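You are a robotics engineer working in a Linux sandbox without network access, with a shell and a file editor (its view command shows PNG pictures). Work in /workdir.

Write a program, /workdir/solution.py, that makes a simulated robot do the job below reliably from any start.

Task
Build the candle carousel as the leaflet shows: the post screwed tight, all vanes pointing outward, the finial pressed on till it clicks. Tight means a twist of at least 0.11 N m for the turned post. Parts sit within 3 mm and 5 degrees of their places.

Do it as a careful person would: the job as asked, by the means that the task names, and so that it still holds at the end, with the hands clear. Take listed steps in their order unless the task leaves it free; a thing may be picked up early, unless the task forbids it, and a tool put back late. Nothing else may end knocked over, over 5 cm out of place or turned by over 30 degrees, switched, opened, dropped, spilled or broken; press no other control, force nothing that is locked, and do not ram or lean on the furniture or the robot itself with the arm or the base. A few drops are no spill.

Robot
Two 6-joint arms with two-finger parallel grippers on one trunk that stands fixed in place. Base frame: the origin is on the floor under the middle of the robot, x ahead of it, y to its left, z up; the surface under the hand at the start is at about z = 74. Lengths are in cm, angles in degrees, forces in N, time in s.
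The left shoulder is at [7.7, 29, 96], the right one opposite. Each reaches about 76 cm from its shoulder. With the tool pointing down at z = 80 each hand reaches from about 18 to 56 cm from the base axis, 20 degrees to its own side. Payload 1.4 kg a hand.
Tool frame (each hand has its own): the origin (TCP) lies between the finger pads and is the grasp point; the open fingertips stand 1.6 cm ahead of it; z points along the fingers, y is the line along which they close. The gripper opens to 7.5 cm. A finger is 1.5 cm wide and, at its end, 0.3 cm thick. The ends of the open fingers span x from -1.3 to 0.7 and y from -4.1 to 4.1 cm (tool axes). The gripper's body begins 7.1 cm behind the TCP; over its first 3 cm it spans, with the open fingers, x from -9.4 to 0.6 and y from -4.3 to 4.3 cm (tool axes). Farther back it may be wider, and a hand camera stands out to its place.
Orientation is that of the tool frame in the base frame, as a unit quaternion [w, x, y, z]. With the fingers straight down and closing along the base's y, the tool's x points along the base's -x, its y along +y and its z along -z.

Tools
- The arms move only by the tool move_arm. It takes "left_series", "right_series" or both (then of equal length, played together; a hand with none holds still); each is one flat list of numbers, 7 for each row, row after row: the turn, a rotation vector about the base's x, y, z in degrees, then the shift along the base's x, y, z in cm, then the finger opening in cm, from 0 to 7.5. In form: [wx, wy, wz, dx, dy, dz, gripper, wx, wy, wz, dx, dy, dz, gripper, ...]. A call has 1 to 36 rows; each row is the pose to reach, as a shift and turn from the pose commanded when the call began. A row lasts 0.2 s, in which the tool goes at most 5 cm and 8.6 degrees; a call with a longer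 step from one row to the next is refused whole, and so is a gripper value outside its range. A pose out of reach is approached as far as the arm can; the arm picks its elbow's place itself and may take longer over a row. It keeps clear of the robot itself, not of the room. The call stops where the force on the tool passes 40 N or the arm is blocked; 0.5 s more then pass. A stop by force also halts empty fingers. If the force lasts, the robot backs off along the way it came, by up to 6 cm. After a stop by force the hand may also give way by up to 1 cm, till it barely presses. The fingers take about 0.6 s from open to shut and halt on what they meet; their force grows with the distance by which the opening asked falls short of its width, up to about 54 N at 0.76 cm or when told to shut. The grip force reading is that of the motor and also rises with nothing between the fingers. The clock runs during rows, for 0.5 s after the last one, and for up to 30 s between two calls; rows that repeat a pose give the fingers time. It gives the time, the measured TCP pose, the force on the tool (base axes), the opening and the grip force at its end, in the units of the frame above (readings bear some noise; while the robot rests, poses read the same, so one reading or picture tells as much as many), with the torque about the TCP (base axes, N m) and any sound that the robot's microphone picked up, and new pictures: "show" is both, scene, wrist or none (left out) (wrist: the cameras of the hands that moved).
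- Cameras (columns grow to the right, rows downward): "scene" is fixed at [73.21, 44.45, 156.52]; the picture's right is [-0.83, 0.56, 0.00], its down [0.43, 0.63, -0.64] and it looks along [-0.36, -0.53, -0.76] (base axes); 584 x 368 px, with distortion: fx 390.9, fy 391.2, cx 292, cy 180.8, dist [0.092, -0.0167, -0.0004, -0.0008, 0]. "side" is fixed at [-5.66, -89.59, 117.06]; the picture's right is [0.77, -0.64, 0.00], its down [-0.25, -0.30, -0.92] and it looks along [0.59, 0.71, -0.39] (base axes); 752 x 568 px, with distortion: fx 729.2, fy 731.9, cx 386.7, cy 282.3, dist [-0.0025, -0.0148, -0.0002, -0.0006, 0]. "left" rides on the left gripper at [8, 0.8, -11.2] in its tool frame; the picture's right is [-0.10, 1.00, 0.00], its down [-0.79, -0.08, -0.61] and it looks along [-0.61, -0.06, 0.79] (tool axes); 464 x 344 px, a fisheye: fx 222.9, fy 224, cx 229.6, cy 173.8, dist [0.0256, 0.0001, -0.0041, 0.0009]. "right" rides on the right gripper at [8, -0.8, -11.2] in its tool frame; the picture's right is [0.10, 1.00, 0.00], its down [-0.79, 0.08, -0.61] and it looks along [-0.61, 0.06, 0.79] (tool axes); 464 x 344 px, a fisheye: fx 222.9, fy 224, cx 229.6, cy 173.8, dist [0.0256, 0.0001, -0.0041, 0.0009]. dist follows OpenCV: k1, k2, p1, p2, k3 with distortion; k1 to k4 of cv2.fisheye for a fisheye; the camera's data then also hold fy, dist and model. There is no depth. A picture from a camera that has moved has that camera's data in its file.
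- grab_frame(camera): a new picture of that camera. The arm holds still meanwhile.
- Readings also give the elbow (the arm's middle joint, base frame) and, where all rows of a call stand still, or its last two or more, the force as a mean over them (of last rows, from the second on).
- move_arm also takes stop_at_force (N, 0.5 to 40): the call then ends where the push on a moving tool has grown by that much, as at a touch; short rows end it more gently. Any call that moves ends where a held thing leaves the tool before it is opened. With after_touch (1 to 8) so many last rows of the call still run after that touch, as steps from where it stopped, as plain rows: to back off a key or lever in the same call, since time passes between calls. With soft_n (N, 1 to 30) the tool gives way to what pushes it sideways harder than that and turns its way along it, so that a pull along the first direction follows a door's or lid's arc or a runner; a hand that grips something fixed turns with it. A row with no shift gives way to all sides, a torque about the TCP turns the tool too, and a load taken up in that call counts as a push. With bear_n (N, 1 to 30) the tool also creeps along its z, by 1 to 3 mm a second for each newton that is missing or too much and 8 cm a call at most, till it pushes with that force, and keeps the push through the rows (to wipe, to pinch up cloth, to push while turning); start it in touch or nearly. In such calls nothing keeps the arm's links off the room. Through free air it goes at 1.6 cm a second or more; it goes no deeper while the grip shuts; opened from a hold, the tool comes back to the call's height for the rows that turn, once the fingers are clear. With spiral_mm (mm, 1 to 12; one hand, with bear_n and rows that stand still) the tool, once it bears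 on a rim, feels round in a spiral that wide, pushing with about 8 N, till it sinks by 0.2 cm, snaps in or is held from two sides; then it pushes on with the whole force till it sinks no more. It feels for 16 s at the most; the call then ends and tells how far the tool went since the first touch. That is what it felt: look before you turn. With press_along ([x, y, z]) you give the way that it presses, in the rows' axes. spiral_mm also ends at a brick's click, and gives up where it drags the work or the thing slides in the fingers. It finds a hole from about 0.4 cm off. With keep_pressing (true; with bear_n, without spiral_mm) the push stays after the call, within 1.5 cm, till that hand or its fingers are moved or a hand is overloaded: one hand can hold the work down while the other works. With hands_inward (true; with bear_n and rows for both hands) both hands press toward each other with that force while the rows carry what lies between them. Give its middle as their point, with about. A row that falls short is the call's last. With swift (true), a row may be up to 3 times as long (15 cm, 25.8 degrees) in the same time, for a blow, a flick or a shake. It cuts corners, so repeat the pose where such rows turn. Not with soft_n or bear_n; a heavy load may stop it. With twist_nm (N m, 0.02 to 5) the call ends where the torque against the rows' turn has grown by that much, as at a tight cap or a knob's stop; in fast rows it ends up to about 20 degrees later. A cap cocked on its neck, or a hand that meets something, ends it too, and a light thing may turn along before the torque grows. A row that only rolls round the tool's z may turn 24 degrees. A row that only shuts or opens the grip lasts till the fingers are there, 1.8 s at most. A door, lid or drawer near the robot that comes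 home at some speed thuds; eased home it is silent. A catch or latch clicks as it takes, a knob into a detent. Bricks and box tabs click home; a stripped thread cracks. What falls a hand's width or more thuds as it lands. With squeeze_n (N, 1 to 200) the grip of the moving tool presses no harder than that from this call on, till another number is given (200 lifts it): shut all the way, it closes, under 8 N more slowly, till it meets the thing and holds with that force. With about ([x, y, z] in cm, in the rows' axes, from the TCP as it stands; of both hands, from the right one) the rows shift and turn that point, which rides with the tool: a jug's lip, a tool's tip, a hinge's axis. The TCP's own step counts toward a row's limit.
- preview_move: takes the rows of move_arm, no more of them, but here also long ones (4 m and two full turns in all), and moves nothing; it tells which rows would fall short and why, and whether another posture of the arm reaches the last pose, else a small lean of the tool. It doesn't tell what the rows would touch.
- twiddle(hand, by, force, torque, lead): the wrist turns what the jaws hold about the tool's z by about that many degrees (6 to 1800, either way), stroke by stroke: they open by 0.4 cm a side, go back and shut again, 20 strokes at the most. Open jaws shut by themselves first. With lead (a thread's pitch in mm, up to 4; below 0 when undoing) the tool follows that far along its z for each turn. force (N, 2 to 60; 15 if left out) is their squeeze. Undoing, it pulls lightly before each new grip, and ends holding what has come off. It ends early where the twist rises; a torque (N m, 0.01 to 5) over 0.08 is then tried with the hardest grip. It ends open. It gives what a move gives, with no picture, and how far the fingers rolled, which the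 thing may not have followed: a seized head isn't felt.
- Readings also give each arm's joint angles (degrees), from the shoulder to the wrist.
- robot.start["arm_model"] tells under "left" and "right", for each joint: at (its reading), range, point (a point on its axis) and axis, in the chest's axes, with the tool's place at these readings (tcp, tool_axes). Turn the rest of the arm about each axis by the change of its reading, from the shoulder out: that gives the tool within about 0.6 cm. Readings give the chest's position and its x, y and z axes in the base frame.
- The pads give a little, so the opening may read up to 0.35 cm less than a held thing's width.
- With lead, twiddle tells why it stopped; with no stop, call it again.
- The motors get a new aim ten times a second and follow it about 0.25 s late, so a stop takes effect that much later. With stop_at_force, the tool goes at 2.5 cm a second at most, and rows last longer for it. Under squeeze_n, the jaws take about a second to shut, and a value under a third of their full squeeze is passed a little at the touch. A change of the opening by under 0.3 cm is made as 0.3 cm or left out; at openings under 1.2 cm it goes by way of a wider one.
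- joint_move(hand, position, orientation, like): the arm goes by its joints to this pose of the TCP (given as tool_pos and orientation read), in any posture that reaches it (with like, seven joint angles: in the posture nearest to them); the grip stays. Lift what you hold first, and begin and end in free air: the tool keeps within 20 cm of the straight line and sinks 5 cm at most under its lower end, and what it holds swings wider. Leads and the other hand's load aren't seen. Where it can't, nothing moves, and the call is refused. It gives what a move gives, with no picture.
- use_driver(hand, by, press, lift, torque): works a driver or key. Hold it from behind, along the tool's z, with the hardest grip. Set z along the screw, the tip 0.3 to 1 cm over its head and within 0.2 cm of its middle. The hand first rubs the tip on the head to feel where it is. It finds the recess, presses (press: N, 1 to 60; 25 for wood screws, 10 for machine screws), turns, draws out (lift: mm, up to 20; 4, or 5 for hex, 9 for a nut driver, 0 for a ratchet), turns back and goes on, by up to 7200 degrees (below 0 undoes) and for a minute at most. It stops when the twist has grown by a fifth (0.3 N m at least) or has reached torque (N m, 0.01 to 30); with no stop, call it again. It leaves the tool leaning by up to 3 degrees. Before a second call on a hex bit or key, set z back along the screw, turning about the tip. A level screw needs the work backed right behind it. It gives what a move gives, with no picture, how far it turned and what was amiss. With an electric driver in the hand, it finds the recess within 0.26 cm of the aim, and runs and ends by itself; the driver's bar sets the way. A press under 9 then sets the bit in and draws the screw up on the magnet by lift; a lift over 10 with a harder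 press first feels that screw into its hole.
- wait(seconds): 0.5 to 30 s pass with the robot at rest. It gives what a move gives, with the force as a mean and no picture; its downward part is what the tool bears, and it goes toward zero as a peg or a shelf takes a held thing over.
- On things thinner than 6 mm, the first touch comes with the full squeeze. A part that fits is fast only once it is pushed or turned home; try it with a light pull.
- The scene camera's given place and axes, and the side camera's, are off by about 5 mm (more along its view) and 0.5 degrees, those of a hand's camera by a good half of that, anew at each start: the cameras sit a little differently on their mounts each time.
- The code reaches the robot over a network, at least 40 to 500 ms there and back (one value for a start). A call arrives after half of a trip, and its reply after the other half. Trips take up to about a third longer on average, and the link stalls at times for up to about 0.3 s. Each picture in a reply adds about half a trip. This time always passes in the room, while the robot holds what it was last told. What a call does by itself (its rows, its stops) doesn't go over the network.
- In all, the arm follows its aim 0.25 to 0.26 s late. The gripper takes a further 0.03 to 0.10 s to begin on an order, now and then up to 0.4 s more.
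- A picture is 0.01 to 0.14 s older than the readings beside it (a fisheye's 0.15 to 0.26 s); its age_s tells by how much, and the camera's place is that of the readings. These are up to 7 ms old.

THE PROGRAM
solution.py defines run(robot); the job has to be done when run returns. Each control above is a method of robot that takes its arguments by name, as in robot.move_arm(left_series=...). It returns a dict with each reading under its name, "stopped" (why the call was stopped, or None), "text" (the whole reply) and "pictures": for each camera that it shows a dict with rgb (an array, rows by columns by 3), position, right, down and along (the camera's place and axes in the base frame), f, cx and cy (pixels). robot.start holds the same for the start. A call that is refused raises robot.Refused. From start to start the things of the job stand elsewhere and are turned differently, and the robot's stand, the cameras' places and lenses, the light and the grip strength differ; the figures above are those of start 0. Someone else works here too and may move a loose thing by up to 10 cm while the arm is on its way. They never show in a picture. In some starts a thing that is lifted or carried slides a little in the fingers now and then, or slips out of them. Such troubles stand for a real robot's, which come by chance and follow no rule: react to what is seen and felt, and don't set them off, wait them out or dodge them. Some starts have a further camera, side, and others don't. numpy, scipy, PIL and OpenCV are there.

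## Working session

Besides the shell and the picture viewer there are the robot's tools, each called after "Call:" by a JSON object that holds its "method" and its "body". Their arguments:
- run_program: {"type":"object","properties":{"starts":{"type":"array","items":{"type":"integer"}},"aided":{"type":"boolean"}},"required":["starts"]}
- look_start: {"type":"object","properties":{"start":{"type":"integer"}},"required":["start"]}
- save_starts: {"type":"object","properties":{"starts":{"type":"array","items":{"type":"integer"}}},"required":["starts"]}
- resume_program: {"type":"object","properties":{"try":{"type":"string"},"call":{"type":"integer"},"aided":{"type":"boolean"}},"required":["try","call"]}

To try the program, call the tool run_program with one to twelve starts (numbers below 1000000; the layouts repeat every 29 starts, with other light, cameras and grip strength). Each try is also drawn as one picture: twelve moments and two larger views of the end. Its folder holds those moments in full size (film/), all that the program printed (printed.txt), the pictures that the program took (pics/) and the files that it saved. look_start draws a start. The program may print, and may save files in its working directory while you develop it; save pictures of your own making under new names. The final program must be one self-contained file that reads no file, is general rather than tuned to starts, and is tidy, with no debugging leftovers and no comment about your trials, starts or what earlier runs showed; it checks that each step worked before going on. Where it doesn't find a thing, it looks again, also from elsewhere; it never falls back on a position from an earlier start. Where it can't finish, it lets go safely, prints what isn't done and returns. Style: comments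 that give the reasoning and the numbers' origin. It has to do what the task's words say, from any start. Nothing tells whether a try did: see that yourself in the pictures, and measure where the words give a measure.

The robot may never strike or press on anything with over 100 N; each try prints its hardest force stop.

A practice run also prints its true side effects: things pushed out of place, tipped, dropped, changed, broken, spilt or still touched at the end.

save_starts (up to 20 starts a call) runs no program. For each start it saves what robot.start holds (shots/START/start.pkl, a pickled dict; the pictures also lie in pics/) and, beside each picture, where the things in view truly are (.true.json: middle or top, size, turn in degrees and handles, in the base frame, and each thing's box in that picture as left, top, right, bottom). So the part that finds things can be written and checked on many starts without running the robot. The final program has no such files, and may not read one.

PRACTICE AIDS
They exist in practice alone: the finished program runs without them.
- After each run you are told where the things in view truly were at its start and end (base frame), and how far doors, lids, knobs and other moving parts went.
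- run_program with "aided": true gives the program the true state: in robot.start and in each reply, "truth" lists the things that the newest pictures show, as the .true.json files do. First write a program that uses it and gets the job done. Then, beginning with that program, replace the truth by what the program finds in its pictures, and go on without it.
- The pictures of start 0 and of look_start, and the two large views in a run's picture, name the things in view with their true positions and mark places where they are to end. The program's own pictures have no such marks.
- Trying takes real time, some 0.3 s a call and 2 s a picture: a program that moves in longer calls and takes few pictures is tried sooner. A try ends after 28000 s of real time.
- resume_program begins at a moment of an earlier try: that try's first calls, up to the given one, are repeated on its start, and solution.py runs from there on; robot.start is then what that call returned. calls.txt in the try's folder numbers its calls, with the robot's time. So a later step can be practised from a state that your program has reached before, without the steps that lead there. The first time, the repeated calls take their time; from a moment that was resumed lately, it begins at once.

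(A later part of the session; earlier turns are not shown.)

Call:
{"method": "run_program", "body": {"starts": [121,122,123,124,125,127,129,130,131,132,145,155], "aided": true}}

```text
start 121: the program ran to its end; ended at 2215 s after 1021 calls; force stops 0; side effects: none; picture: runs/044_start121/film.png
truly, at the start (base frame, cm): round carousel base middle [42.8, -12.8, 75.5], turned -89.0 degrees; brass candle socket middle [47.8, 0.7, 75.6], turned 93.0 degrees; small red taper middle [50.4, 28.8, 78.0], turned -90.0 degrees; brass candle socket middle [49.1, 37.3, 75.6], turned 27.0 degrees; small red taper middle [50.4, 21.6, 78.0], turned -90.0 degrees; brass candle socket middle [57.6, -4.6, 75.6], turned 90.0 degrees; small red taper middle [50.4, 14.4, 78.0], turned -90.0 degrees; brass candle socket middle [34.9, 8.7, 75.6], turned 36.0 degrees; small red taper middle [50.4, 7.2, 78.0], turned -90.0 degrees; vane hub middle [60.8, 4.5, 76.4], turned -19.0 degrees; wooden vane middle [34.4, -45.7, 75.3], turned -155.0 degrees; wooden vane middle [45.2, -31.7, 76.4], turned 0.0 degrees; wooden vane middle [45.2, -36.9, 76.4], turned 0.0 degrees; wooden vane middle [65.3, -17.0, 75.3], turned -12.0 degrees; wooden vane middle [70.7, -35.6, 75.3], turned -83.0 degrees; wooden vane middle [51.0, -54.7, 75.3], turned -79.0 degrees
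truly, at the end (base frame, cm): round carousel base middle [40.6, -6.8, 75.5], turned -100.0 degrees; brass candle socket middle [46.4, -2.7, 76.3], turned 4.0 degrees; small red taper middle [46.5, -2.7, 79.6], turned -129.0 degrees; brass candle socket middle [34.7, -10.9, 76.3], turned -56.0 degrees; small red taper middle [34.8, -10.9, 79.6], turned 110.0 degrees; brass candle socket middle [44.7, -12.7, 76.3], turned 131.0 degrees; small red taper middle [36.5, -1.0, 79.6], turned -71.0 degrees; brass candle socket middle [36.5, -1.0, 76.3], turned 38.0 degrees; small red taper middle [44.7, -12.6, 79.6], turned -86.0 degrees; vane hub middle [40.6, -6.8, 92.4], turned 105.0 degrees; wooden vane middle [38.8, -0.1, 92.1], turned 105.0 degrees; wooden vane middle [33.9, -5.1, 92.1], turned 165.0 degrees; wooden vane middle [35.7, -11.7, 92.1], turned -135.0 degrees; wooden vane middle [45.4, -1.8, 92.1], turned 45.0 degrees; wooden vane middle [42.4, -13.5, 92.1], turned -75.0 degrees; wooden vane middle [47.3, -8.5, 92.1], turned -15.0 degrees
Setback: the socket is not where it was
Setback: the finial lies otherwise than it seemed
END None calls 1020 cpu 165

start 122: the program ran to its end; ended at 2407 s after 1212 calls; force stops 0; side effects: none; picture: runs/044_start122/film.png
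truly, at the start (base frame, cm): round carousel base middle [55.4, -6.2, 75.5], turned 171.0 degrees; brass candle socket middle [36.5, 33.2, 75.6], turned -140.0 degrees; small red taper middle [50.4, 28.8, 78.0], turned -90.0 degrees; brass candle socket middle [33.7, 21.1, 75.6], turned -49.0 degrees; small red taper middle [50.4, 21.6, 78.0], turned -90.0 degrees; brass candle socket middle [35.9, 13.6, 75.6], turned 141.0 degrees; small red taper middle [50.4, 14.4, 78.0], turned -90.0 degrees; brass candle socket middle [34.7, 5.4, 75.6], turned -84.0 degrees; small red taper middle [50.4, 7.2, 78.0], turned -90.0 degrees; vane hub middle [60.7, -27.8, 76.4], turned 2.0 degrees; wooden vane middle [35.3, -22.5, 75.3], turned -166.0 degrees; wooden vane middle [48.8, -27.0, 75.3], turned 130.0 degrees; wooden vane middle [34.1, -41.8, 75.3], turned -119.0 degrees; wooden vane middle [35.7, -5.7, 75.3], turned 58.0 degrees; wooden vane middle [38.9, -58.4, 75.3], turned 115.0 degrees; wooden vane middle [50.0, -45.7, 75.3], turned 64.0 degrees
truly, at the end (base frame, cm): round carousel base middle [40.7, -7.4, 75.5], turned -175.0 degrees; brass candle socket middle [45.3, -1.9, 76.3], turned 151.0 degrees; small red taper middle [35.2, -2.8, 79.6], turned -68.0 degrees; brass candle socket middle [35.2, -2.8, 76.3], turned -58.0 degrees; small red taper middle [45.3, -1.9, 79.6], turned -116.0 degrees; brass candle socket middle [36.0, -12.9, 76.3], turned 118.0 degrees; small red taper middle [46.2, -12.0, 79.6], turned -25.0 degrees; brass candle socket middle [46.1, -12.1, 76.3], turned -47.0 degrees; small red taper middle [36.0, -12.9, 79.6], turned -85.0 degrees; vane hub middle [40.7, -7.4, 92.4], turned -17.0 degrees; wooden vane middle [47.3, -9.5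, 92.1], turned -17.0 degrees; wooden vane middle [34.0, -5.3, 92.1], turned 163.0 degrees; wooden vane middle [39.2, -0.6, 92.1], turned 103.0 degrees; wooden vane middle [45.8, -2.7, 92.1], turned 43.0 degrees; wooden vane middle [42.2, -14.2, 92.1], turned -77.0 degrees; wooden vane middle [35.5, -12.1, 92.1], turned -137.0 degrees
Setback: no way was found to take the vane
Setback: the vane is not where it was
Setback: the vane is not where it was
Setback: the vane is not where it was
END None calls 1211 cpu 186

start 123: the program ran to its end; ended at 2220 s after 1214 calls; force stops 0; side effects: none; picture: runs/044_start123/film.png
truly, at the start (base frame, cm): round carousel base middle [50.3, -11.6, 75.5], turned -93.0 degrees; brass candle socket middle [45.8, 41.4, 75.6], turned -12.0 degrees; small red taper middle [45.4, 28.8, 78.0], turned -90.0 degrees; brass candle socket middle [29.6, 16.9, 75.6], turned -45.0 degrees; small red taper middle [45.4, 21.6, 78.0], turned -90.0 degrees; brass candle socket middle [53.6, 28.7, 75.6], turned -42.0 degrees; small red taper middle [45.4, 14.4, 78.0], turned -90.0 degrees; brass candle socket middle [41.4, 2.6, 75.6], turned 55.0 degrees; small red taper middle [45.4, 7.2, 78.0], turned -90.0 degrees; vane hub middle [57.5, -34.7, 76.4], turned -60.0 degrees; wooden vane middle [32.9, 6.2, 75.3], turned 72.0 degrees; wooden vane middle [46.6, -31.7, 75.3], turned -82.0 degrees; wooden vane middle [29.2, -39.0, 75.3], turned -91.0 degrees; wooden vane middle [32.3, -18.1, 75.3], turned -118.0 degrees; wooden vane middle [47.0, -65.0, 75.3], turned -56.0 degrees; wooden vane middle [47.7, -55.9, 75.3], turned -170.0 degrees
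truly, at the end (base frame, cm): round carousel base middle [35.7, -5.9, 75.5], turned -176.0 degrees; brass candle socket middle [30.3, -1.2, 76.3], turned -27.0 degrees; small red taper middle [30.3, -1.2, 79.6], turned -133.0 degrees; brass candle socket middle [40.4, -0.5, 76.3], turned -85.0 degrees; small red taper middle [40.4, -0.5, 79.6], turned -146.0 degrees; brass candle socket middle [31.1, -11.4, 76.3], turned 166.0 degrees; small red taper middle [31.1, -11.4, 79.6], turned 48.0 degrees; brass candle socket middle [41.1, -10.6, 76.3], turned 109.0 degrees; small red taper middle [41.1, -10.6, 79.6], turned -101.0 degrees; vane hub middle [35.7, -5.9, 92.4], turned -160.0 degrees; wooden vane middle [37.0, 0.9, 92.1], turned 80.0 degrees; wooden vane middle [42.3, -3.5, 92.1], turned 20.0 degrees; wooden vane middle [34.5, -12.7, 92.1], turned -100.0 degrees; wooden vane middle [30.4, -1.4, 92.1], turned 140.0 degrees; wooden vane middle [29.2, -8.2, 92.1], turned -160.0 degrees; wooden vane middle [41.1, -10.4, 92.1], turned -40.0 degrees
Setback: the base is not where it was
Setback: the post can't be brought to its place as it is held
Setback: the post is not where it was
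Setback: the post lies otherwise than it seemed
Setback: the post lies otherwise than it seemed
Setback: the vane is not where it was
Setback: the finial lies otherwise than it seemed
END None calls 1213 cpu 191

start 124: the program ran to its end; ended at 2165 s after 931 calls; force stops 0; side effects: none; picture: runs/044_start124/film.png
truly, at the start (base frame, cm): round carousel base middle [66.9, 26.3, 75.5], turned -5.0 degrees; brass candle socket middle [40.4, 14.7, 75.6], turned 141.0 degrees; small red taper middle [50.4, 43.8, 78.0], turned -90.0 degrees; brass candle socket middle [37.6, 37.5, 75.7], turned -100.0 degrees; small red taper middle [50.4, 36.6, 78.0], turned -90.0 degrees; brass candle socket middle [35.2, 45.3, 75.6], turned 138.0 degrees; small red taper middle [50.4, 29.4, 78.0], turned -90.0 degrees; brass candle socket middle [68.3, 41.1, 75.6], turned -54.0 degrees; small red taper middle [50.4, 22.2, 78.0], turned -90.0 degrees; vane hub middle [55.0, 1.5, 76.4], turned -171.0 degrees; wooden vane middle [41.5, 0.9, 75.3], turned -22.0 degrees; wooden vane middle [61.2, -14.0, 75.3], turned 160.0 degrees; wooden vane middle [45.2, -21.9, 76.4], turned 0.0 degrees; wooden vane middle [35.3, -27.4, 75.3], turned -66.0 degrees; wooden vane middle [55.3, -32.8, 75.3], turned -126.0 degrees; wooden vane middle [35.1, -15.5, 75.3], turned -134.0 degrees
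truly, at the end (base frame, cm): round carousel base middle [40.4, 7.8, 75.5], turned -72.0 degrees; brass candle socket middle [37.1, 1.4, 76.3], turned 20.0 degrees; small red taper middle [37.1, 1.5, 79.6], turned 92.0 degrees; brass candle socket middle [43.7, 14.2, 76.3], turned -85.0 degrees; small red taper middle [46.9, 4.6, 79.6], turned -148.0 degrees; brass candle socket middle [46.9, 4.5, 76.3], turned 107.0 degrees; small red taper middle [43.8, 14.1, 79.6], turned -145.0 degrees; brass candle socket middle [34.1, 11.2, 76.3], turned -122.0 degrees; small red taper middle [34.1, 11.2, 79.6], turned -117.0 degrees; vane hub middle [40.4, 7.9, 92.4], turned 40.0 degrees; wooden vane middle [39.2, 14.7, 92.1], turned 100.0 degrees; wooden vane middle [35.1, 3.4, 92.1], turned -140.0 degrees; wooden vane middle [41.7, 1.0, 92.1], turned -80.0 degrees; wooden vane middle [33.9, 10.2, 92.1], turned 160.0 degrees; wooden vane middle [47.0, 5.5, 92.1], turned -20.0 degrees; wooden vane middle [45.7, 12.4, 92.1], turned 40.0 degrees
END None calls 930 cpu 165

start 125: the program ran to its end; ended at 2151 s after 1009 calls; force stops 0; side effects: none; picture: runs/044_start125/film.png
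truly, at the start (base frame, cm): round carousel base middle [47.5, 4.3, 75.5], turned -93.0 degrees; brass candle socket middle [57.4, 43.0, 75.6], turned 86.0 degrees; small red taper middle [45.4, 43.8, 78.0], turned -90.0 degrees; brass candle socket middle [29.6, 34.9, 75.6], turned 135.0 degrees; small red taper middle [45.4, 36.6, 78.0], turned -90.0 degrees; brass candle socket middle [65.2, 34.3, 75.6], turned -15.0 degrees; small red taper middle [45.4, 29.4, 78.0], turned -90.0 degrees; brass candle socket middle [51.4, 18.9, 75.6], turned -71.0 degrees; small red taper middle [45.4, 22.2, 78.0], turned -90.0 degrees; vane hub middle [48.6, -28.1, 76.4], turned 0.0 degrees; wooden vane middle [29.9, -10.2, 75.3], turned 70.0 degrees; wooden vane middle [29.0, 0.7, 75.3], turned 142.0 degrees; wooden vane middle [51.7, -11.2, 75.3], turned 171.0 degrees; wooden vane middle [30.7, -22.5, 75.3], turned -97.0 degrees; wooden vane middle [40.7, -48.9, 75.3], turned 159.0 degrees; wooden vane middle [40.2, -37.5, 76.4], turned 0.0 degrees
truly, at the end (base frame, cm): round carousel base middle [35.7, 3.4, 75.5], turned -110.0 degrees; brass candle socket middle [42.3, 6.5, 76.3], turned 51.0 degrees; small red taper middle [32.7, 10.0, 79.6], turned -141.0 degrees; brass candle socket middle [32.7, 10.0, 76.3], turned 160.0 degrees; small red taper middle [42.3, 6.5, 79.6], turned -124.0 degrees; brass candle socket middle [38.7, -3.1, 76.3], turned 81.0 degrees; small red taper middle [29.1, 0.5, 79.6], turned 86.0 degrees; brass candle socket middle [29.1, 0.5, 76.3], turned 113.0 degrees; small red taper middle [38.7, -3.0, 79.6], turned 98.0 degrees; vane hub middle [35.7, 3.5, 92.4], turned -126.0 degrees; wooden vane middle [32.9, 9.8, 92.1], turned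 114.0 degrees; wooden vane middle [39.8, 9.1, 92.1], turned 54.0 degrees; wooden vane middle [42.6, 2.7, 92.1], turned -6.0 degrees; wooden vane middle [31.6, -2.1, 92.1], turned -126.0 degrees; wooden vane middle [38.5, -2.9, 92.1], turned -66.0 degrees; wooden vane middle [28.8, 4.2, 92.1], turned 174.0 degrees
Setback: the socket is not where it was
END None calls 1008 cpu 142

start 127: the program ran to its end; ended at 2679 s after 1249 calls; force stops 0; side effects: none; picture: runs/044_start127/film.png
truly, at the start (base frame, cm): round carousel base middle [56.9, -7.6, 75.5], turned -88.0 degrees; brass candle socket middle [60.9, 19.4, 75.6], turned -9.0 degrees; small red taper middle [50.4, 28.8, 78.0], turned -90.0 degrees; brass candle socket middle [59.8, 7.9, 75.6], turned -139.0 degrees; small red taper middle [50.4, 21.6, 78.0], turned -90.0 degrees; brass candle socket middle [38.4, -4.0, 75.6], turned 149.0 degrees; small red taper middle [50.4, 14.4, 78.0], turned -90.0 degrees; brass candle socket middle [37.7, 2.7, 75.6], turned -73.0 degrees; small red taper middle [50.4, 7.2, 78.0], turned -90.0 degrees; vane hub middle [61.1, -29.1, 76.4], turned -84.0 degrees; wooden vane middle [58.7, -40.2, 75.3], turned -43.0 degrees; wooden vane middle [45.6, -50.0, 74.8], turned 73.0 degrees; wooden vane middle [37.6, -25.4, 75.3], turned -121.0 degrees; wooden vane middle [34.4, -54.1, 75.3], turned -168.0 degrees; wooden vane middle [52.3, -64.6, 75.3], turned -176.0 degrees; wooden vane middle [70.6, -54.3, 75.3], turned -100.0 degrees
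truly, at the end (base frame, cm): round carousel base middle [39.6, -6.6, 75.5], turned -80.0 degrees; brass candle socket middle [43.7, -0.8, 76.3], turned -39.0 degrees; small red taper middle [45.6, -10.7, 79.6], turned -93.0 degrees; brass candle socket middle [33.7, -2.5, 76.3], turned -108.0 degrees; small red taper middle [33.7, -2.5, 79.6], turned -66.0 degrees; brass candle socket middle [35.5, -12.5, 76.3], turned 148.0 degrees; small red taper middle [35.5, -12.5, 79.6], turned -36.0 degrees; brass candle socket middle [45.5, -10.7, 76.3], turned 80.0 degrees; small red taper middle [43.7, -0.8, 79.6], turned -125.0 degrees; vane hub middle [39.6, -6.6, 92.4], turned 109.0 degrees; wooden vane middle [37.4, 0.0, 92.1], turned 109.0 degrees; wooden vane middle [35.1, -11.9, 92.1], turned -131.0 degrees; wooden vane middle [32.8, -5.2, 92.1], turned 169.0 degrees; wooden vane middle [44.2, -1.4, 92.1], turned 49.0 degrees; wooden vane middle [46.5, -8.0, 92.1], turned -11.0 degrees; wooden vane middle [41.9, -13.2, 92.1], turned -71.0 degrees
Setback: no way was found to take the socket
END None calls 1248 cpu 164

start 129: the program ran to its end; ended at 1835 s after 1081 calls; force stops 0; side effects: none; picture: runs/044_start129/film.png
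truly, at the start (base frame, cm): round carousel base middle [48.0, 0.9, 75.5], turned -25.0 degrees; brass candle socket middle [30.1, 34.4, 75.6], turned -126.0 degrees; small red taper middle [45.4, 38.8, 78.0], turned -90.0 degrees; brass candle socket middle [57.9, 42.3, 75.6], turned -18.0 degrees; small red taper middle [45.4, 31.6, 78.0], turned -90.0 degrees; brass candle socket middle [27.8, 8.6, 75.6], turned -38.0 degrees; small red taper middle [45.4, 24.4, 78.0], turned -90.0 degrees; brass candle socket middle [29.0, 18.9, 75.6], turned 13.0 degrees; small red taper middle [45.4, 17.2, 78.0], turned -90.0 degrees; vane hub middle [53.7, -19.3, 76.4], turned 83.0 degrees; wooden vane middle [56.0, -48.8, 75.3], turned -137.0 degrees; wooden vane middle [30.2, -18.5, 75.3], turned -109.0 degrees; wooden vane middle [40.2, -26.9, 76.4], turned 0.0 degrees; wooden vane middle [36.5, -46.8, 75.3], turned -180.0 degrees; wooden vane middle [42.5, -17.9, 75.3], turned 94.0 degrees; wooden vane middle [58.4, -33.3, 75.3], turned -56.0 degrees
truly, at the end (base frame, cm): round carousel base middle [35.5, -1.0, 75.5], turned -64.0 degrees; brass candle socket middle [37.7, 5.8, 76.3], turned -138.0 degrees; small red taper middle [42.3, -3.4, 79.6], turned -139.0 degrees; brass candle socket middle [33.2, -7.9, 76.3], turned 67.0 degrees; small red taper middle [33.2, -7.9, 79.6], turned 44.0 degrees; brass candle socket middle [28.7, 1.2, 76.3], turned 152.0 degrees; small red taper middle [28.7, 1.2, 79.6], turned 84.0 degrees; brass candle socket middle [42.3, -3.4, 76.3], turned 39.0 degrees; small red taper middle [37.7, 5.8, 79.6], turned -124.0 degrees; vane hub middle [35.4, -1.0, 92.4], turned -12.0 degrees; wooden vane middle [42.2, -2.5, 92.1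], turned -12.0 degrees; wooden vane middle [28.6, 0.5, 92.1], turned 168.0 degrees; wooden vane middle [37.5, -7.6, 92.1], turned -72.0 degrees; wooden vane middle [40.1, 4.2, 92.1], turned 48.0 degrees; wooden vane middle [30.7, -6.1, 92.1], turned -132.0 degrees; wooden vane middle [33.3, 5.6, 92.1], turned 108.0 degrees
END None calls 1080 cpu 162

start 130: the program ran to its end; ended at 2185 s after 1048 calls; force stops 0; side effects: none; picture: runs/044_start130/film.png
truly, at the start (base frame, cm): round carousel base middle [61.1, 0.0, 75.5], turned -85.0 degrees; brass candle socket middle [40.9, 50.0, 75.6], turned 70.0 degrees; small red taper middle [55.4, 38.8, 78.0], turned -90.0 degrees; brass candle socket middle [64.3, 37.8, 75.6], turned -100.0 degrees; small red taper middle [55.4, 31.6, 78.0], turned -90.0 degrees; brass candle socket middle [76.7, 23.8, 75.6], turned -54.0 degrees; small red taper middle [55.4, 24.4, 78.0], turned -90.0 degrees; brass candle socket middle [40.4, 16.5, 75.6], turned -38.0 degrees; small red taper middle [55.4, 17.2, 78.0], turned -90.0 degrees; vane hub middle [67.1, -19.1, 76.4], turned -33.0 degrees; wooden vane middle [38.6, -8.9, 75.3], turned -109.0 degrees; wooden vane middle [63.9, -50.0, 75.3], turned -91.0 degrees; wooden vane middle [37.9, -28.7, 75.3], turned 101.0 degrees; wooden vane middle [41.1, -53.0, 75.3], turned -170.0 degrees; wooden vane middle [53.4, -48.0, 75.3], turned -27.0 degrees; wooden vane middle [58.9, -36.8, 75.3], turned 138.0 degrees
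truly, at the end (base frame, cm): round carousel base middle [42.1, -4.3, 75.5], turned -130.0 degrees; brass candle socket middle [34.9, -4.9, 76.3], turned -167.0 degrees; small red taper middle [35.0, -4.9, 79.6], turned 31.0 degrees; brass candle socket middle [49.3, -3.7, 76.3], turned -178.0 degrees; small red taper middle [49.3, -3.8, 79.6], turned -160.0 degrees; brass candle socket middle [42.7, -11.5, 76.3], turned -84.0 degrees; small red taper middle [42.7, -11.4, 79.6], turned -40.0 degrees; brass candle socket middle [41.5, 2.9, 76.3], turned -32.0 degrees; small red taper middle [41.5, 2.9, 79.6], turned -113.0 degrees; vane hub middle [42.1, -4.3, 92.4], turned -110.0 degrees; wooden vane middle [44.5, 2.2, 92.1], turned 70.0 degrees; wooden vane middle [37.7, 1.1, 92.1], turned 130.0 degrees; wooden vane middle [35.2, -5.4, 92.1], turned -170.0 degrees; wooden vane middle [48.9, -3.1, 92.1], turned 10.0 degrees; wooden vane middle [39.7, -10.8, 92.1], turned -110.0 degrees; wooden vane middle [46.5, -9.6, 92.1], turned -50.0 degrees
Setback: the left arm was stopped: stopped in row 7 (left hand): the held thing left the tool; the commanded pose is now the measured one
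Setback: the socket lies otherwise than it seemed
Setback: no way was found to take the vane
END None calls 1047 cpu 191

start 131: the program ran to its end; ended at 2220 s after 1212 calls; force stops 0; side effects: none; picture: runs/044_start131/film.png
truly, at the start (base frame, cm): round carousel base middle [70.4, 2.0, 75.5], turned 115.0 degrees; brass candle socket middle [34.5, 11.1, 75.6], turned 60.0 degrees; small red taper middle [50.4, 28.8, 78.0], turned -90.0 degrees; brass candle socket middle [37.3, 17.7, 75.6], turned 167.0 degrees; small red taper middle [50.4, 21.6, 78.0], turned -90.0 degrees; brass candle socket middle [35.2, 31.1, 75.6], turned -149.0 degrees; small red taper middle [50.4, 14.4, 78.0], turned -90.0 degrees; brass candle socket middle [57.4, -14.5, 75.6], turned 84.0 degrees; small red taper middle [50.4, 7.2, 78.0], turned -90.0 degrees; vane hub middle [60.8, -39.4, 76.4], turned 8.0 degrees; wooden vane middle [38.9, -22.8, 75.3], turned -162.0 degrees; wooden vane middle [53.4, -27.7, 75.3], turned -155.0 degrees; wooden vane middle [40.1, -2.3, 75.3], turned -164.0 degrees; wooden vane middle [44.6, -47.4, 75.8], turned 117.0 degrees; wooden vane middle [33.6, -43.7, 75.3], turned 64.0 degrees; wooden vane middle [52.6, -63.4, 75.3], turned -70.0 degrees
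truly, at the end (base frame, cm): round carousel base middle [40.6, -6.5, 75.5], turned 82.0 degrees; brass candle socket middle [36.3, -0.8, 76.3], turned 66.0 degrees; small red taper middle [46.3, -2.1, 79.6], turned -112.0 degrees; brass candle socket middle [45.0, -12.2, 76.3], turned -132.0 degrees; small red taper middle [35.0, -10.8, 79.6], turned 110.0 degrees; brass candle socket middle [46.4, -2.1, 76.3], turned 138.0 degrees; small red taper middle [45.0, -12.2, 79.6], turned -36.0 degrees; brass candle socket middle [34.9, -10.8, 76.3], turned 113.0 degrees; small red taper middle [36.3, -0.8, 79.6], turned -89.0 degrees; vane hub middle [40.7, -6.5, 92.4], turned 124.0 degrees; wooden vane middle [37.6, -12.7, 92.1], turned -116.0 degrees; wooden vane middle [36.8, -0.7, 92.1], turned 124.0 degrees; wooden vane middle [33.7, -6.9, 92.1], turned -176.0 degrees; wooden vane middle [44.6, -12.2, 92.1], turned -56.0 degrees; wooden vane middle [47.6, -6.0, 92.1], turned 4.0 degrees; wooden vane middle [43.8, -0.2, 92.1], turned 64.0 degrees
Setback: the fingers missed the hub's pin
Setback: the left arm was stopped: out of reach
Setback: the left arm fell short of its goal
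Setback: the vane did not find its hole
END None calls 1211 cpu 203

start 132: the program ran to its end; ended at 2296 s after 1041 calls; force stops 0; side effects: none; picture: runs/044_start132/film.png
truly, at the start (base frame, cm): round carousel base middle [54.0, -5.7, 75.5], turned -90.0 degrees; brass candle socket middle [64.5, 13.7, 75.6], turned -5.0 degrees; small red taper middle [50.4, 33.8, 78.0], turned -90.0 degrees; brass candle socket middle [33.2, 29.4, 75.6], turned -10.0 degrees; small red taper middle [50.4, 26.6, 78.0], turned -90.0 degrees; brass candle socket middle [65.5, 39.7, 75.6], turned -31.0 degrees; small red taper middle [50.4, 19.4, 78.0], turned -90.0 degrees; brass candle socket middle [34.8, 9.8, 75.6], turned 138.0 degrees; small red taper middle [50.4, 12.2, 78.0], turned -90.0 degrees; vane hub middle [60.3, -21.4, 76.4], turned 89.0 degrees; wooden vane middle [61.5, -31.0, 75.3], turned -8.0 degrees; wooden vane middle [34.9, -3.9, 75.3], turned 88.0 degrees; wooden vane middle [34.4, -17.1, 75.3], turned 52.0 degrees; wooden vane middle [51.0, -43.9, 75.3], turned -163.0 degrees; wooden vane middle [63.5, -42.5, 75.3], turned -70.0 degrees; wooden vane middle [49.5, -54.6, 75.3], turned 43.0 degrees
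truly, at the end (base frame, cm): round carousel base middle [40.3, -6.7, 75.5], turned -118.0 degrees; brass candle socket middle [47.1, -4.5, 76.3], turned -14.0 degrees; small red taper middle [33.4, -8.9, 79.6], turned 61.0 degrees; brass candle socket middle [33.4, -8.9, 76.3], turned -168.0 degrees; small red taper middle [47.1, -4.5, 79.6], turned -131.0 degrees; brass candle socket middle [42.5, -13.6, 76.3], turned 8.0 degrees; small red taper middle [38.2, 0.2, 79.6], turned -117.0 degrees; brass candle socket middle [38.2, 0.2, 76.3], turned 132.0 degrees; small red taper middle [42.5, -13.6, 79.6], turned -59.0 degrees; vane hub middle [40.3, -6.7, 92.4], turned 84.0 degrees; wooden vane middle [41.0, 0.2, 92.1], turned 84.0 degrees; wooden vane middle [39.7, -13.6, 92.1], turned -96.0 degrees; wooden vane middle [34.7, -2.6, 92.1], turned 144.0 degrees; wooden vane middle [34.0, -9.6, 92.1], turned -156.0 degrees; wooden vane middle [46.7, -3.8, 92.1], turned 24.0 degrees; wooden vane middle [46.0, -10.8, 92.1], turned -36.0 degrees
Setback: the right arm was stopped: stopped in row 9 (right hand): the held thing left the tool; the commanded pose is now the measured one
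Setback: the right arm was stopped: stopped in row 8 (right hand): the held thing left the tool; the commanded pose is now the measured one
Setback: no way was found to take the vane
END None calls 1040 cpu 163

start 145: the program ran to its end; ended at 1818 s after 969 calls; force stops 0; side effects: none; picture: runs/044_start145/film.png
truly, at the start (base frame, cm): round carousel base middle [52.4, -12.8, 75.5], turned -4.0 degrees; brass candle socket middle [62.7, 5.5, 75.6], turned 167.0 degrees; small red taper middle [45.4, 28.8, 78.0], turned -90.0 degrees; brass candle socket middle [30.1, -2.5, 75.6], turned 57.0 degrees; small red taper middle [45.4, 21.6, 78.0], turned -90.0 degrees; brass candle socket middle [40.7, 13.4, 75.6], turned -101.0 degrees; small red taper middle [45.4, 14.4, 78.0], turned -90.0 degrees; brass candle socket middle [30.1, -10.2, 75.6], turned 79.0 degrees; small red taper middle [45.4, 7.2, 78.0], turned -90.0 degrees; vane hub middle [53.3, -29.1, 76.4], turned -92.0 degrees; wooden vane middle [34.6, -17.0, 75.3], turned 81.0 degrees; wooden vane middle [33.6, -53.1, 75.8], turned -33.0 degrees; wooden vane middle [45.7, -45.8, 75.3], turned 100.0 degrees; wooden vane middle [29.6, -32.0, 75.3], turned -76.0 degrees; wooden vane middle [58.4, -42.2, 75.3], turned -62.0 degrees; wooden vane middle [54.3, -58.1, 75.3], turned 164.0 degrees
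truly, at the end (base frame, cm): round carousel base middle [35.6, -6.1, 75.5], turned 9.0 degrees; brass candle socket middle [41.4, -10.4, 76.3], turned -130.0 degrees; small red taper middle [31.4, -11.9, 79.6], turned 40.0 degrees; brass candle socket middle [29.7, -1.9, 76.3], turned -137.0 degrees; small red taper middle [29.7, -1.9, 79.6], turned 53.0 degrees; brass candle socket middle [39.9, -0.4, 76.3], turned -84.0 degrees; small red taper middle [39.9, -0.4, 79.6], turned -127.0 degrees; brass candle socket middle [31.3, -11.9, 76.3], turned 53.0 degrees; small red taper middle [41.4, -10.5, 79.6], turned -97.0 degrees; vane hub middle [35.6, -6.1, 92.4], turned 111.0 degrees; wooden vane middle [28.7, -5.0, 92.1], turned 171.0 degrees; wooden vane middle [33.0, 0.4, 92.1], turned 111.0 degrees; wooden vane middle [38.1, -12.6, 92.1], turned -69.0 degrees; wooden vane middle [39.9, -0.7, 92.1], turned 51.0 degrees; wooden vane middle [31.2, -11.5, 92.1], turned -129.0 degrees; wooden vane middle [42.4, -7.1, 92.1], turned -9.0 degrees
END None calls 968 cpu 139

start 155: the program ran to its end; ended at 2123 s after 1103 calls; force stops 0; side effects: none; picture: runs/044_start155/film.png
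truly, at the start (base frame, cm): round carousel base middle [49.4, -2.6, 75.5], turned -107.0 degrees; brass candle socket middle [65.5, 31.9, 75.6], turned 43.0 degrees; small red taper middle [55.4, 33.8, 78.0], turned -90.0 degrees; brass candle socket middle [41.9, 42.8, 75.6], turned -115.0 degrees; small red taper middle [55.4, 26.6, 78.0], turned -90.0 degrees; brass candle socket middle [66.2, 20.8, 75.6], turned -111.0 degrees; small red taper middle [55.4, 19.4, 78.0], turned -90.0 degrees; brass candle socket middle [49.9, 13.7, 75.8], turned -145.0 degrees; small red taper middle [55.4, 12.2, 78.0], turned -90.0 degrees; vane hub middle [64.4, -53.8, 76.4], turned 176.0 degrees; wooden vane middle [40.8, -49.8, 75.3], turned -86.0 degrees; wooden vane middle [37.6, -24.3, 75.3], turned 73.0 degrees; wooden vane middle [57.4, -26.7, 75.3], turned -84.0 degrees; wooden vane middle [50.2, -37.1, 76.4], turned 0.0 degrees; wooden vane middle [62.7, -28.7, 75.3], turned 101.0 degrees; wooden vane middle [50.8, -58.1, 75.3], turned -151.0 degrees
truly, at the end (base frame, cm): round carousel base middle [42.0, -9.5, 75.5], turned -105.0 degrees; brass candle socket middle [45.6, -15.7, 76.3], turned -14.0 degrees; small red taper middle [38.4, -3.2, 79.6], turned -136.0 degrees; brass candle socket middle [48.3, -5.9, 76.3], turned -160.0 degrees; small red taper middle [48.3, -5.9, 79.6], turned -135.0 degrees; brass candle socket middle [35.7, -13.1, 76.3], turned -138.0 degrees; small red taper middle [35.8, -13.1, 79.6], turned -91.0 degrees; brass candle socket middle [38.4, -3.2, 76.3], turned 168.0 degrees; small red taper middle [45.5, -15.7, 79.6], turned -46.0 degrees; vane hub middle [41.9, -9.5, 92.4], turned 131.0 degrees; wooden vane middle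 [35.1, -10.7, 92.1], turned -169.0 degrees; wooden vane middle [44.2, -2.9, 92.1], turned 71.0 degrees; wooden vane middle [48.8, -8.2, 92.1], turned 11.0 degrees; wooden vane middle [39.6, -16.0, 92.1], turned -109.0 degrees; wooden vane middle [37.4, -4.2, 92.1], turned 131.0 degrees; wooden vane middle [46.5, -14.7, 92.1], turned -49.0 degrees
Setback: the socket is not where it was
Setback: the vane lies otherwise than it seemed
END None calls 1102 cpu 165
```

```bash
cd /workdir; cat t103.py; OMP_NUM_THREADS=1 python3 t103.py 044; for r in runs/044_start*; do echo "$r: $(grep -c 'pick finial' $r/trace.txt) finial picks; $(grep -i 'snap\|click' $r/trace.txt | wc -l) snap lines; $(grep 'stroke\|twist' $r/trace.txt | tail -1 | cut -c1-120)"; done; sed -n '/def screw/,$p' src/87_turn.py
```

```text
from lab import *
import glob,sys
ims=[]
for d in sorted(glob.glob(f'runs/{sys.argv[1]}_start*')):
    c=undump(d+'/end.pkl'); f=c.the('finial'); sc=Solids.join(t.solids() for t in c.things())
    v=max(c.views,key=lambda v:support([v],f,sc)[1]*np.sin(np.radians(angle(f.middle-v.pose[:3,3],UP)))**2)
    im=crop(v,f,c.things(),5,250,False,f.pose[:3,3]); cv2.putText(im,d[-3:]+' %.2f'%f.seat[2,3],(3,14),0,.5,(255,255,0),1); ims.append(im)
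sheet(ims,6)
runs/044_start121: 3 finial picks; 1 snap lines; 
runs/044_start122: 2 finial picks; 1 snap lines; 
runs/044_start123: 3 finial picks; 1 snap lines; 
runs/044_start124: 2 finial picks; 1 snap lines; 
runs/044_start125: 2 finial picks; 1 snap lines; 
runs/044_start127: 3 finial picks; 1 snap lines; 
runs/044_start129: 2 finial picks; 1 snap lines; 
runs/044_start130: 2 finial picks; 1 snap lines; 
runs/044_start131: 2 finial picks; 1 snap lines; 
runs/044_start132: 1 finial picks; 1 snap lines; 
runs/044_start145: 1 finial picks; 1 snap lines; 
runs/044_start155: 1 finial picks; 1 snap lines; 
    def screw(self, post):
        """Screw the post down in strokes, pushing on it so that the base keeps still on the mat.

        The wrist's reading of the twist is its own friction while the thread runs. Once it has risen
        by twice the task's 0.11 N m, the post is tight; soon after that the pads or the base slip,
        which saves the thread."""
        base, hold, yaws = post.host, GRASPS["post"].poses[0], np.arange(360, -361, -6.0)

        def tools(degrees):
            return shift(*post.pose[:3, 3]) @ turn(Z, degrees) @ hold

        strokes = []
        for arm in self.arms:
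            joints = arm.solve(tools(yaws))
            free = spare_range(joints) > 0
            free[free] = self.room(arm, joints[free], self.obstacles(but=[post]), 4.6) > 1
            runs = ndimage.label(free)[0]
            strokes.append(yaws[free & (runs == np.argmax(np.bincount(runs, free)))][:45])
        arm, stroke = max(zip(self.arms, strokes), key=lambda pair: len(pair[1]))
        if len(stroke) < 8:
            raise Failed("no hand can turn the post")
        trace("screw", arm.name, stroke[0], stroke[-1])
        self.reach(arm, tools(stroke[0]) @ shift(z=-1.5), 4.6)
        idle, risen = 0.2, 0
        for _ in range(int(9 * 360 / (stroke[0] - stroke[-1])) + 1):    # the thread takes some 4 turns
            self.expect([arm], {post: np.array([0.5, 0.5, 1e-3, 0.03, 0.03, 0.1]), base: STANDING / 2})
            self.glide(arm, tools(stroke[0]))
            self.trim(arm, tools(stroke[0]), within=(2, 2, 3, 0.15, 0.15, 0.2), tries=1)
            self.shut(arm, 30)
            if abs(arm.gap - GRASPS["post"].width[0]) > 0.4:
                raise Lost(post)
            for part in np.array_split(stroke[1:], (len(stroke) + 6) // 8):
                try:
                    reply = self.follow(arm, arm.solve(tools(part)), learn=False, push=8, twist_nm=0.7)
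                    twist = reply[arm.name + "_moment"][2]
                except Stopped as stop:
                    trace("screw stop", stop)
                    if "twist" not in str(stop) and "torque" not in str(stop):
                        raise
                    twist, risen = 0.7, 3
                idle = min(idle, max(twist, 0.08))
                risen += (twist > idle + 0.13) + 2 * (twist > idle + 0.22)
                trace("  turn", part[-1], twist, round(post.seat[2, 3], 2))
                if risen > 2:
                    self.glide(arm, arm.pose, learn=False)
                    return self.let_go(arm, 4.6)
            self.glide(arm, arm.pose, learn=False)
            self.set_grip(arm, 4.6)
            self.follow(arm, arm.solve(tools(stroke[::-1])))
        raise Failed("the post doesn't get tight")

    def press(self, finial):
        """Press the finial home from above, where the wrist bears no moment. Push fits take up to 25 N."""
        grasps, upright, scene = GRASPS["finial"], np.arange(5), self.obstacles(but=[finial])
        poses = frame(finial.pose[:3, 0], UP, finial.pose[:3, 3]) @ ROUND
        cost = np.array([self.rate(arm, poses, grasps, upright, scene, 1.0) for arm in self.arms])
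        cost += 3 * grasps.cost[upright] + self.random.uniform(0, finial.tries, cost.shape)
        if not np.isfinite(cost.min()):
            raise Failed("no hand can press on the finial")
        a, k, g = np.unravel_index(np.argmin(cost), cost.shape)
        arm, hold = self.arms[a], shift(*-finial.pose[:3, 3]) @ poses[k] @ grasps.poses[g]
        self.reach(arm, shift(*finial.pose[:3, 3]) @ hold @ shift(z=-BACK_OFF), grasps.opening[g])
        self.expect([arm], self.doubts_down(finial))
        if not self.close_on(arm, shift(*finial.pose[:3, 3]) @ hold, grasps.squeeze, grasps.width[g]):
            raise Failed("the fingers missed the finial")
        tool = arm.pose
        for push in (14, 21, 28, 35):
            if not self.clicked and not arm.adrift:
                with suppress(Stopped):
                    self.glide(arm, shift(z=-0.2) @ tool, 0.05, learn=False, push=push)
                    trace("press", push, self.robot.log[-1][3][arm.name + "_ft_force"], numbers(inverse(tool) @ arm.pose), said(self.robot.log[-1][3]))
        self.glide(arm, arm.pose, learn=False)
        self.let_go(arm, grasps.opening[g])
        if not self.clicked:
            raise Failed("the finial did not click")
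```

View /workdir/v/a.png

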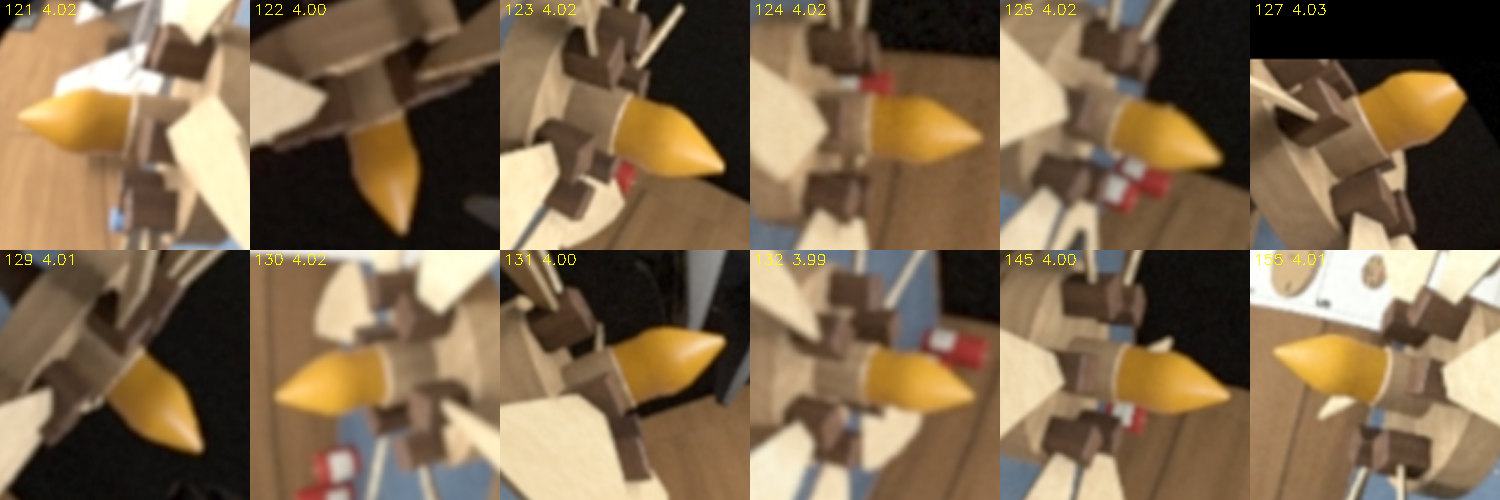

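```bash
cd /workdir && python3 clean.py && wc -l solution.py && head -60 solution.py && ls runs | tail -5
```

```text
unused ['_']
undefined []
2821 lines; over 120: 0 over 130: []
2821 solution.py
"""Builds the candle carousel in the leaflet's order: base, post, sockets, tapers, hub, vanes, finial.

The arms are soft and truly stand centimetres from where they are read, while the pegs have about a
millimetre to spare. So the program first calibrates both arms on the bench's racks, and then works
by sight: a model of each part is fitted to the edges in the hand cameras' pictures, and one hand
watches while the other fits. Every step is checked by a look, by the fingers' gap, by the twist or
by the click. After a setback, whatever is in doubt is looked for again and the step is retried.

Lengths are in cm, angles in degrees, forces in N.
"""
from contextlib import suppress
from functools import partial
from itertools import product

import cv2
import numpy as np
from scipy import ndimage
from scipy.sparse.csgraph import dijkstra
from scipy.spatial import ConvexHull, KDTree
from scipy.spatial.distance import cdist
from scipy.spatial.transform import Rotation

TABLE = 74.0    # height of the bench, from the task; the calibration refers the arms to it
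X, Y, Z = range(3)
UP = np.array([0.0, 0.0, 1.0])


class Failed(Exception):
    """A step did not work; the caller looks again and retries, or gives up."""


class Stopped(Failed):
    """The robot ended a move early."""


# ---------------------------------------------------------------------------------------------
# Poses: 4 x 4 matrices, in cm and degrees. Most helpers take whole stacks of them.
# ---------------------------------------------------------------------------------------------

def norm(v):
    return np.sqrt((v * v).sum(-1))


def unit(v):
    v = np.asarray(v, float)
    return v / (norm(v)[..., None] + 1e-12)


def shift(x=0.0, y=0.0, z=0.0):
    T = np.zeros(np.broadcast(x, y, z).shape + (4, 4)) + np.eye(4)
    T[..., 0, 3], T[..., 1, 3], T[..., 2, 3] = x, y, z
    return T


def turn(axis, degrees):
    a = np.radians(degrees)
    T = np.zeros(np.shape(a) + (4, 4)) + np.eye(4)
    i, j = (axis + 1) % 3, (axis + 2) % 3
    T[..., i, i] = T[..., j, j] = np.cos(a)
    T[..., j, i], T[..., i, j] = np.sin(a), -np.sin(a)
044_start130
044_start131
044_start132
044_start145
044_start155
```

```bash
cd /workdir && cat clean.py
```

```text
import re,ast,glob
src=''.join(open(f).read() for f in sorted(glob.glob('/workdir/src/*.py')))
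out=''.join(l for l in src.splitlines(True) if not re.match(r'\s*(trace|shot|save_step|trace_failure)\(',l))
tree=ast.parse(out); open('/workdir/solution.py','w').write(out)
names=[n for n in ast.walk(tree)]
used={n.id for n in names if isinstance(n,ast.Name) and isinstance(n.ctx,ast.Load)}|{n.attr for n in names if isinstance(n,ast.Attribute) and isinstance(n.ctx,ast.Load)}
defined={n.name for n in names if isinstance(n,(ast.FunctionDef,ast.ClassDef))}|{n.id for n in names if isinstance(n,ast.Name) and isinstance(n.ctx,ast.Store)}|{n.attr for n in names if isinstance(n,ast.Attribute) and isinstance(n.ctx,ast.Store)}|{a.asname or a.name for n in names if isinstance(n,(ast.Import,ast.ImportFrom)) for a in n.names}
print('unused',sorted(defined-used))
import builtins
args={a.arg for n in names if isinstance(n,ast.arguments) for a in n.args+n.kwonlyargs+[x for x in (n.vararg,n.kwarg) if x]}|{n.name for n in names if isinstance(n,ast.ExceptHandler)}
print('undefined',sorted({n.id for n in names if isinstance(n,ast.Name)}-defined-args-set(dir(builtins))))
for f in (n for n in names if isinstance(n,ast.FunctionDef)):
    st={n.id for n in ast.walk(f) if isinstance(n,ast.Name) and isinstance(n.ctx,ast.Store)}|{a.arg for a in f.args.args}; ld={n.id for n in ast.walk(f) if isinstance(n,ast.Name) and isinstance(n.ctx,ast.Load)}
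    if st-ld-{'_','self'}: print('local unused',f.name,st-ld-{'_','self'})
L=out.splitlines(); print(len(L),'lines; over 120:',sum(len(l)>120 for l in L),'over 130:',[(i+1,len(l)) for i,l in enumerate(L) if len(l)>130])
```

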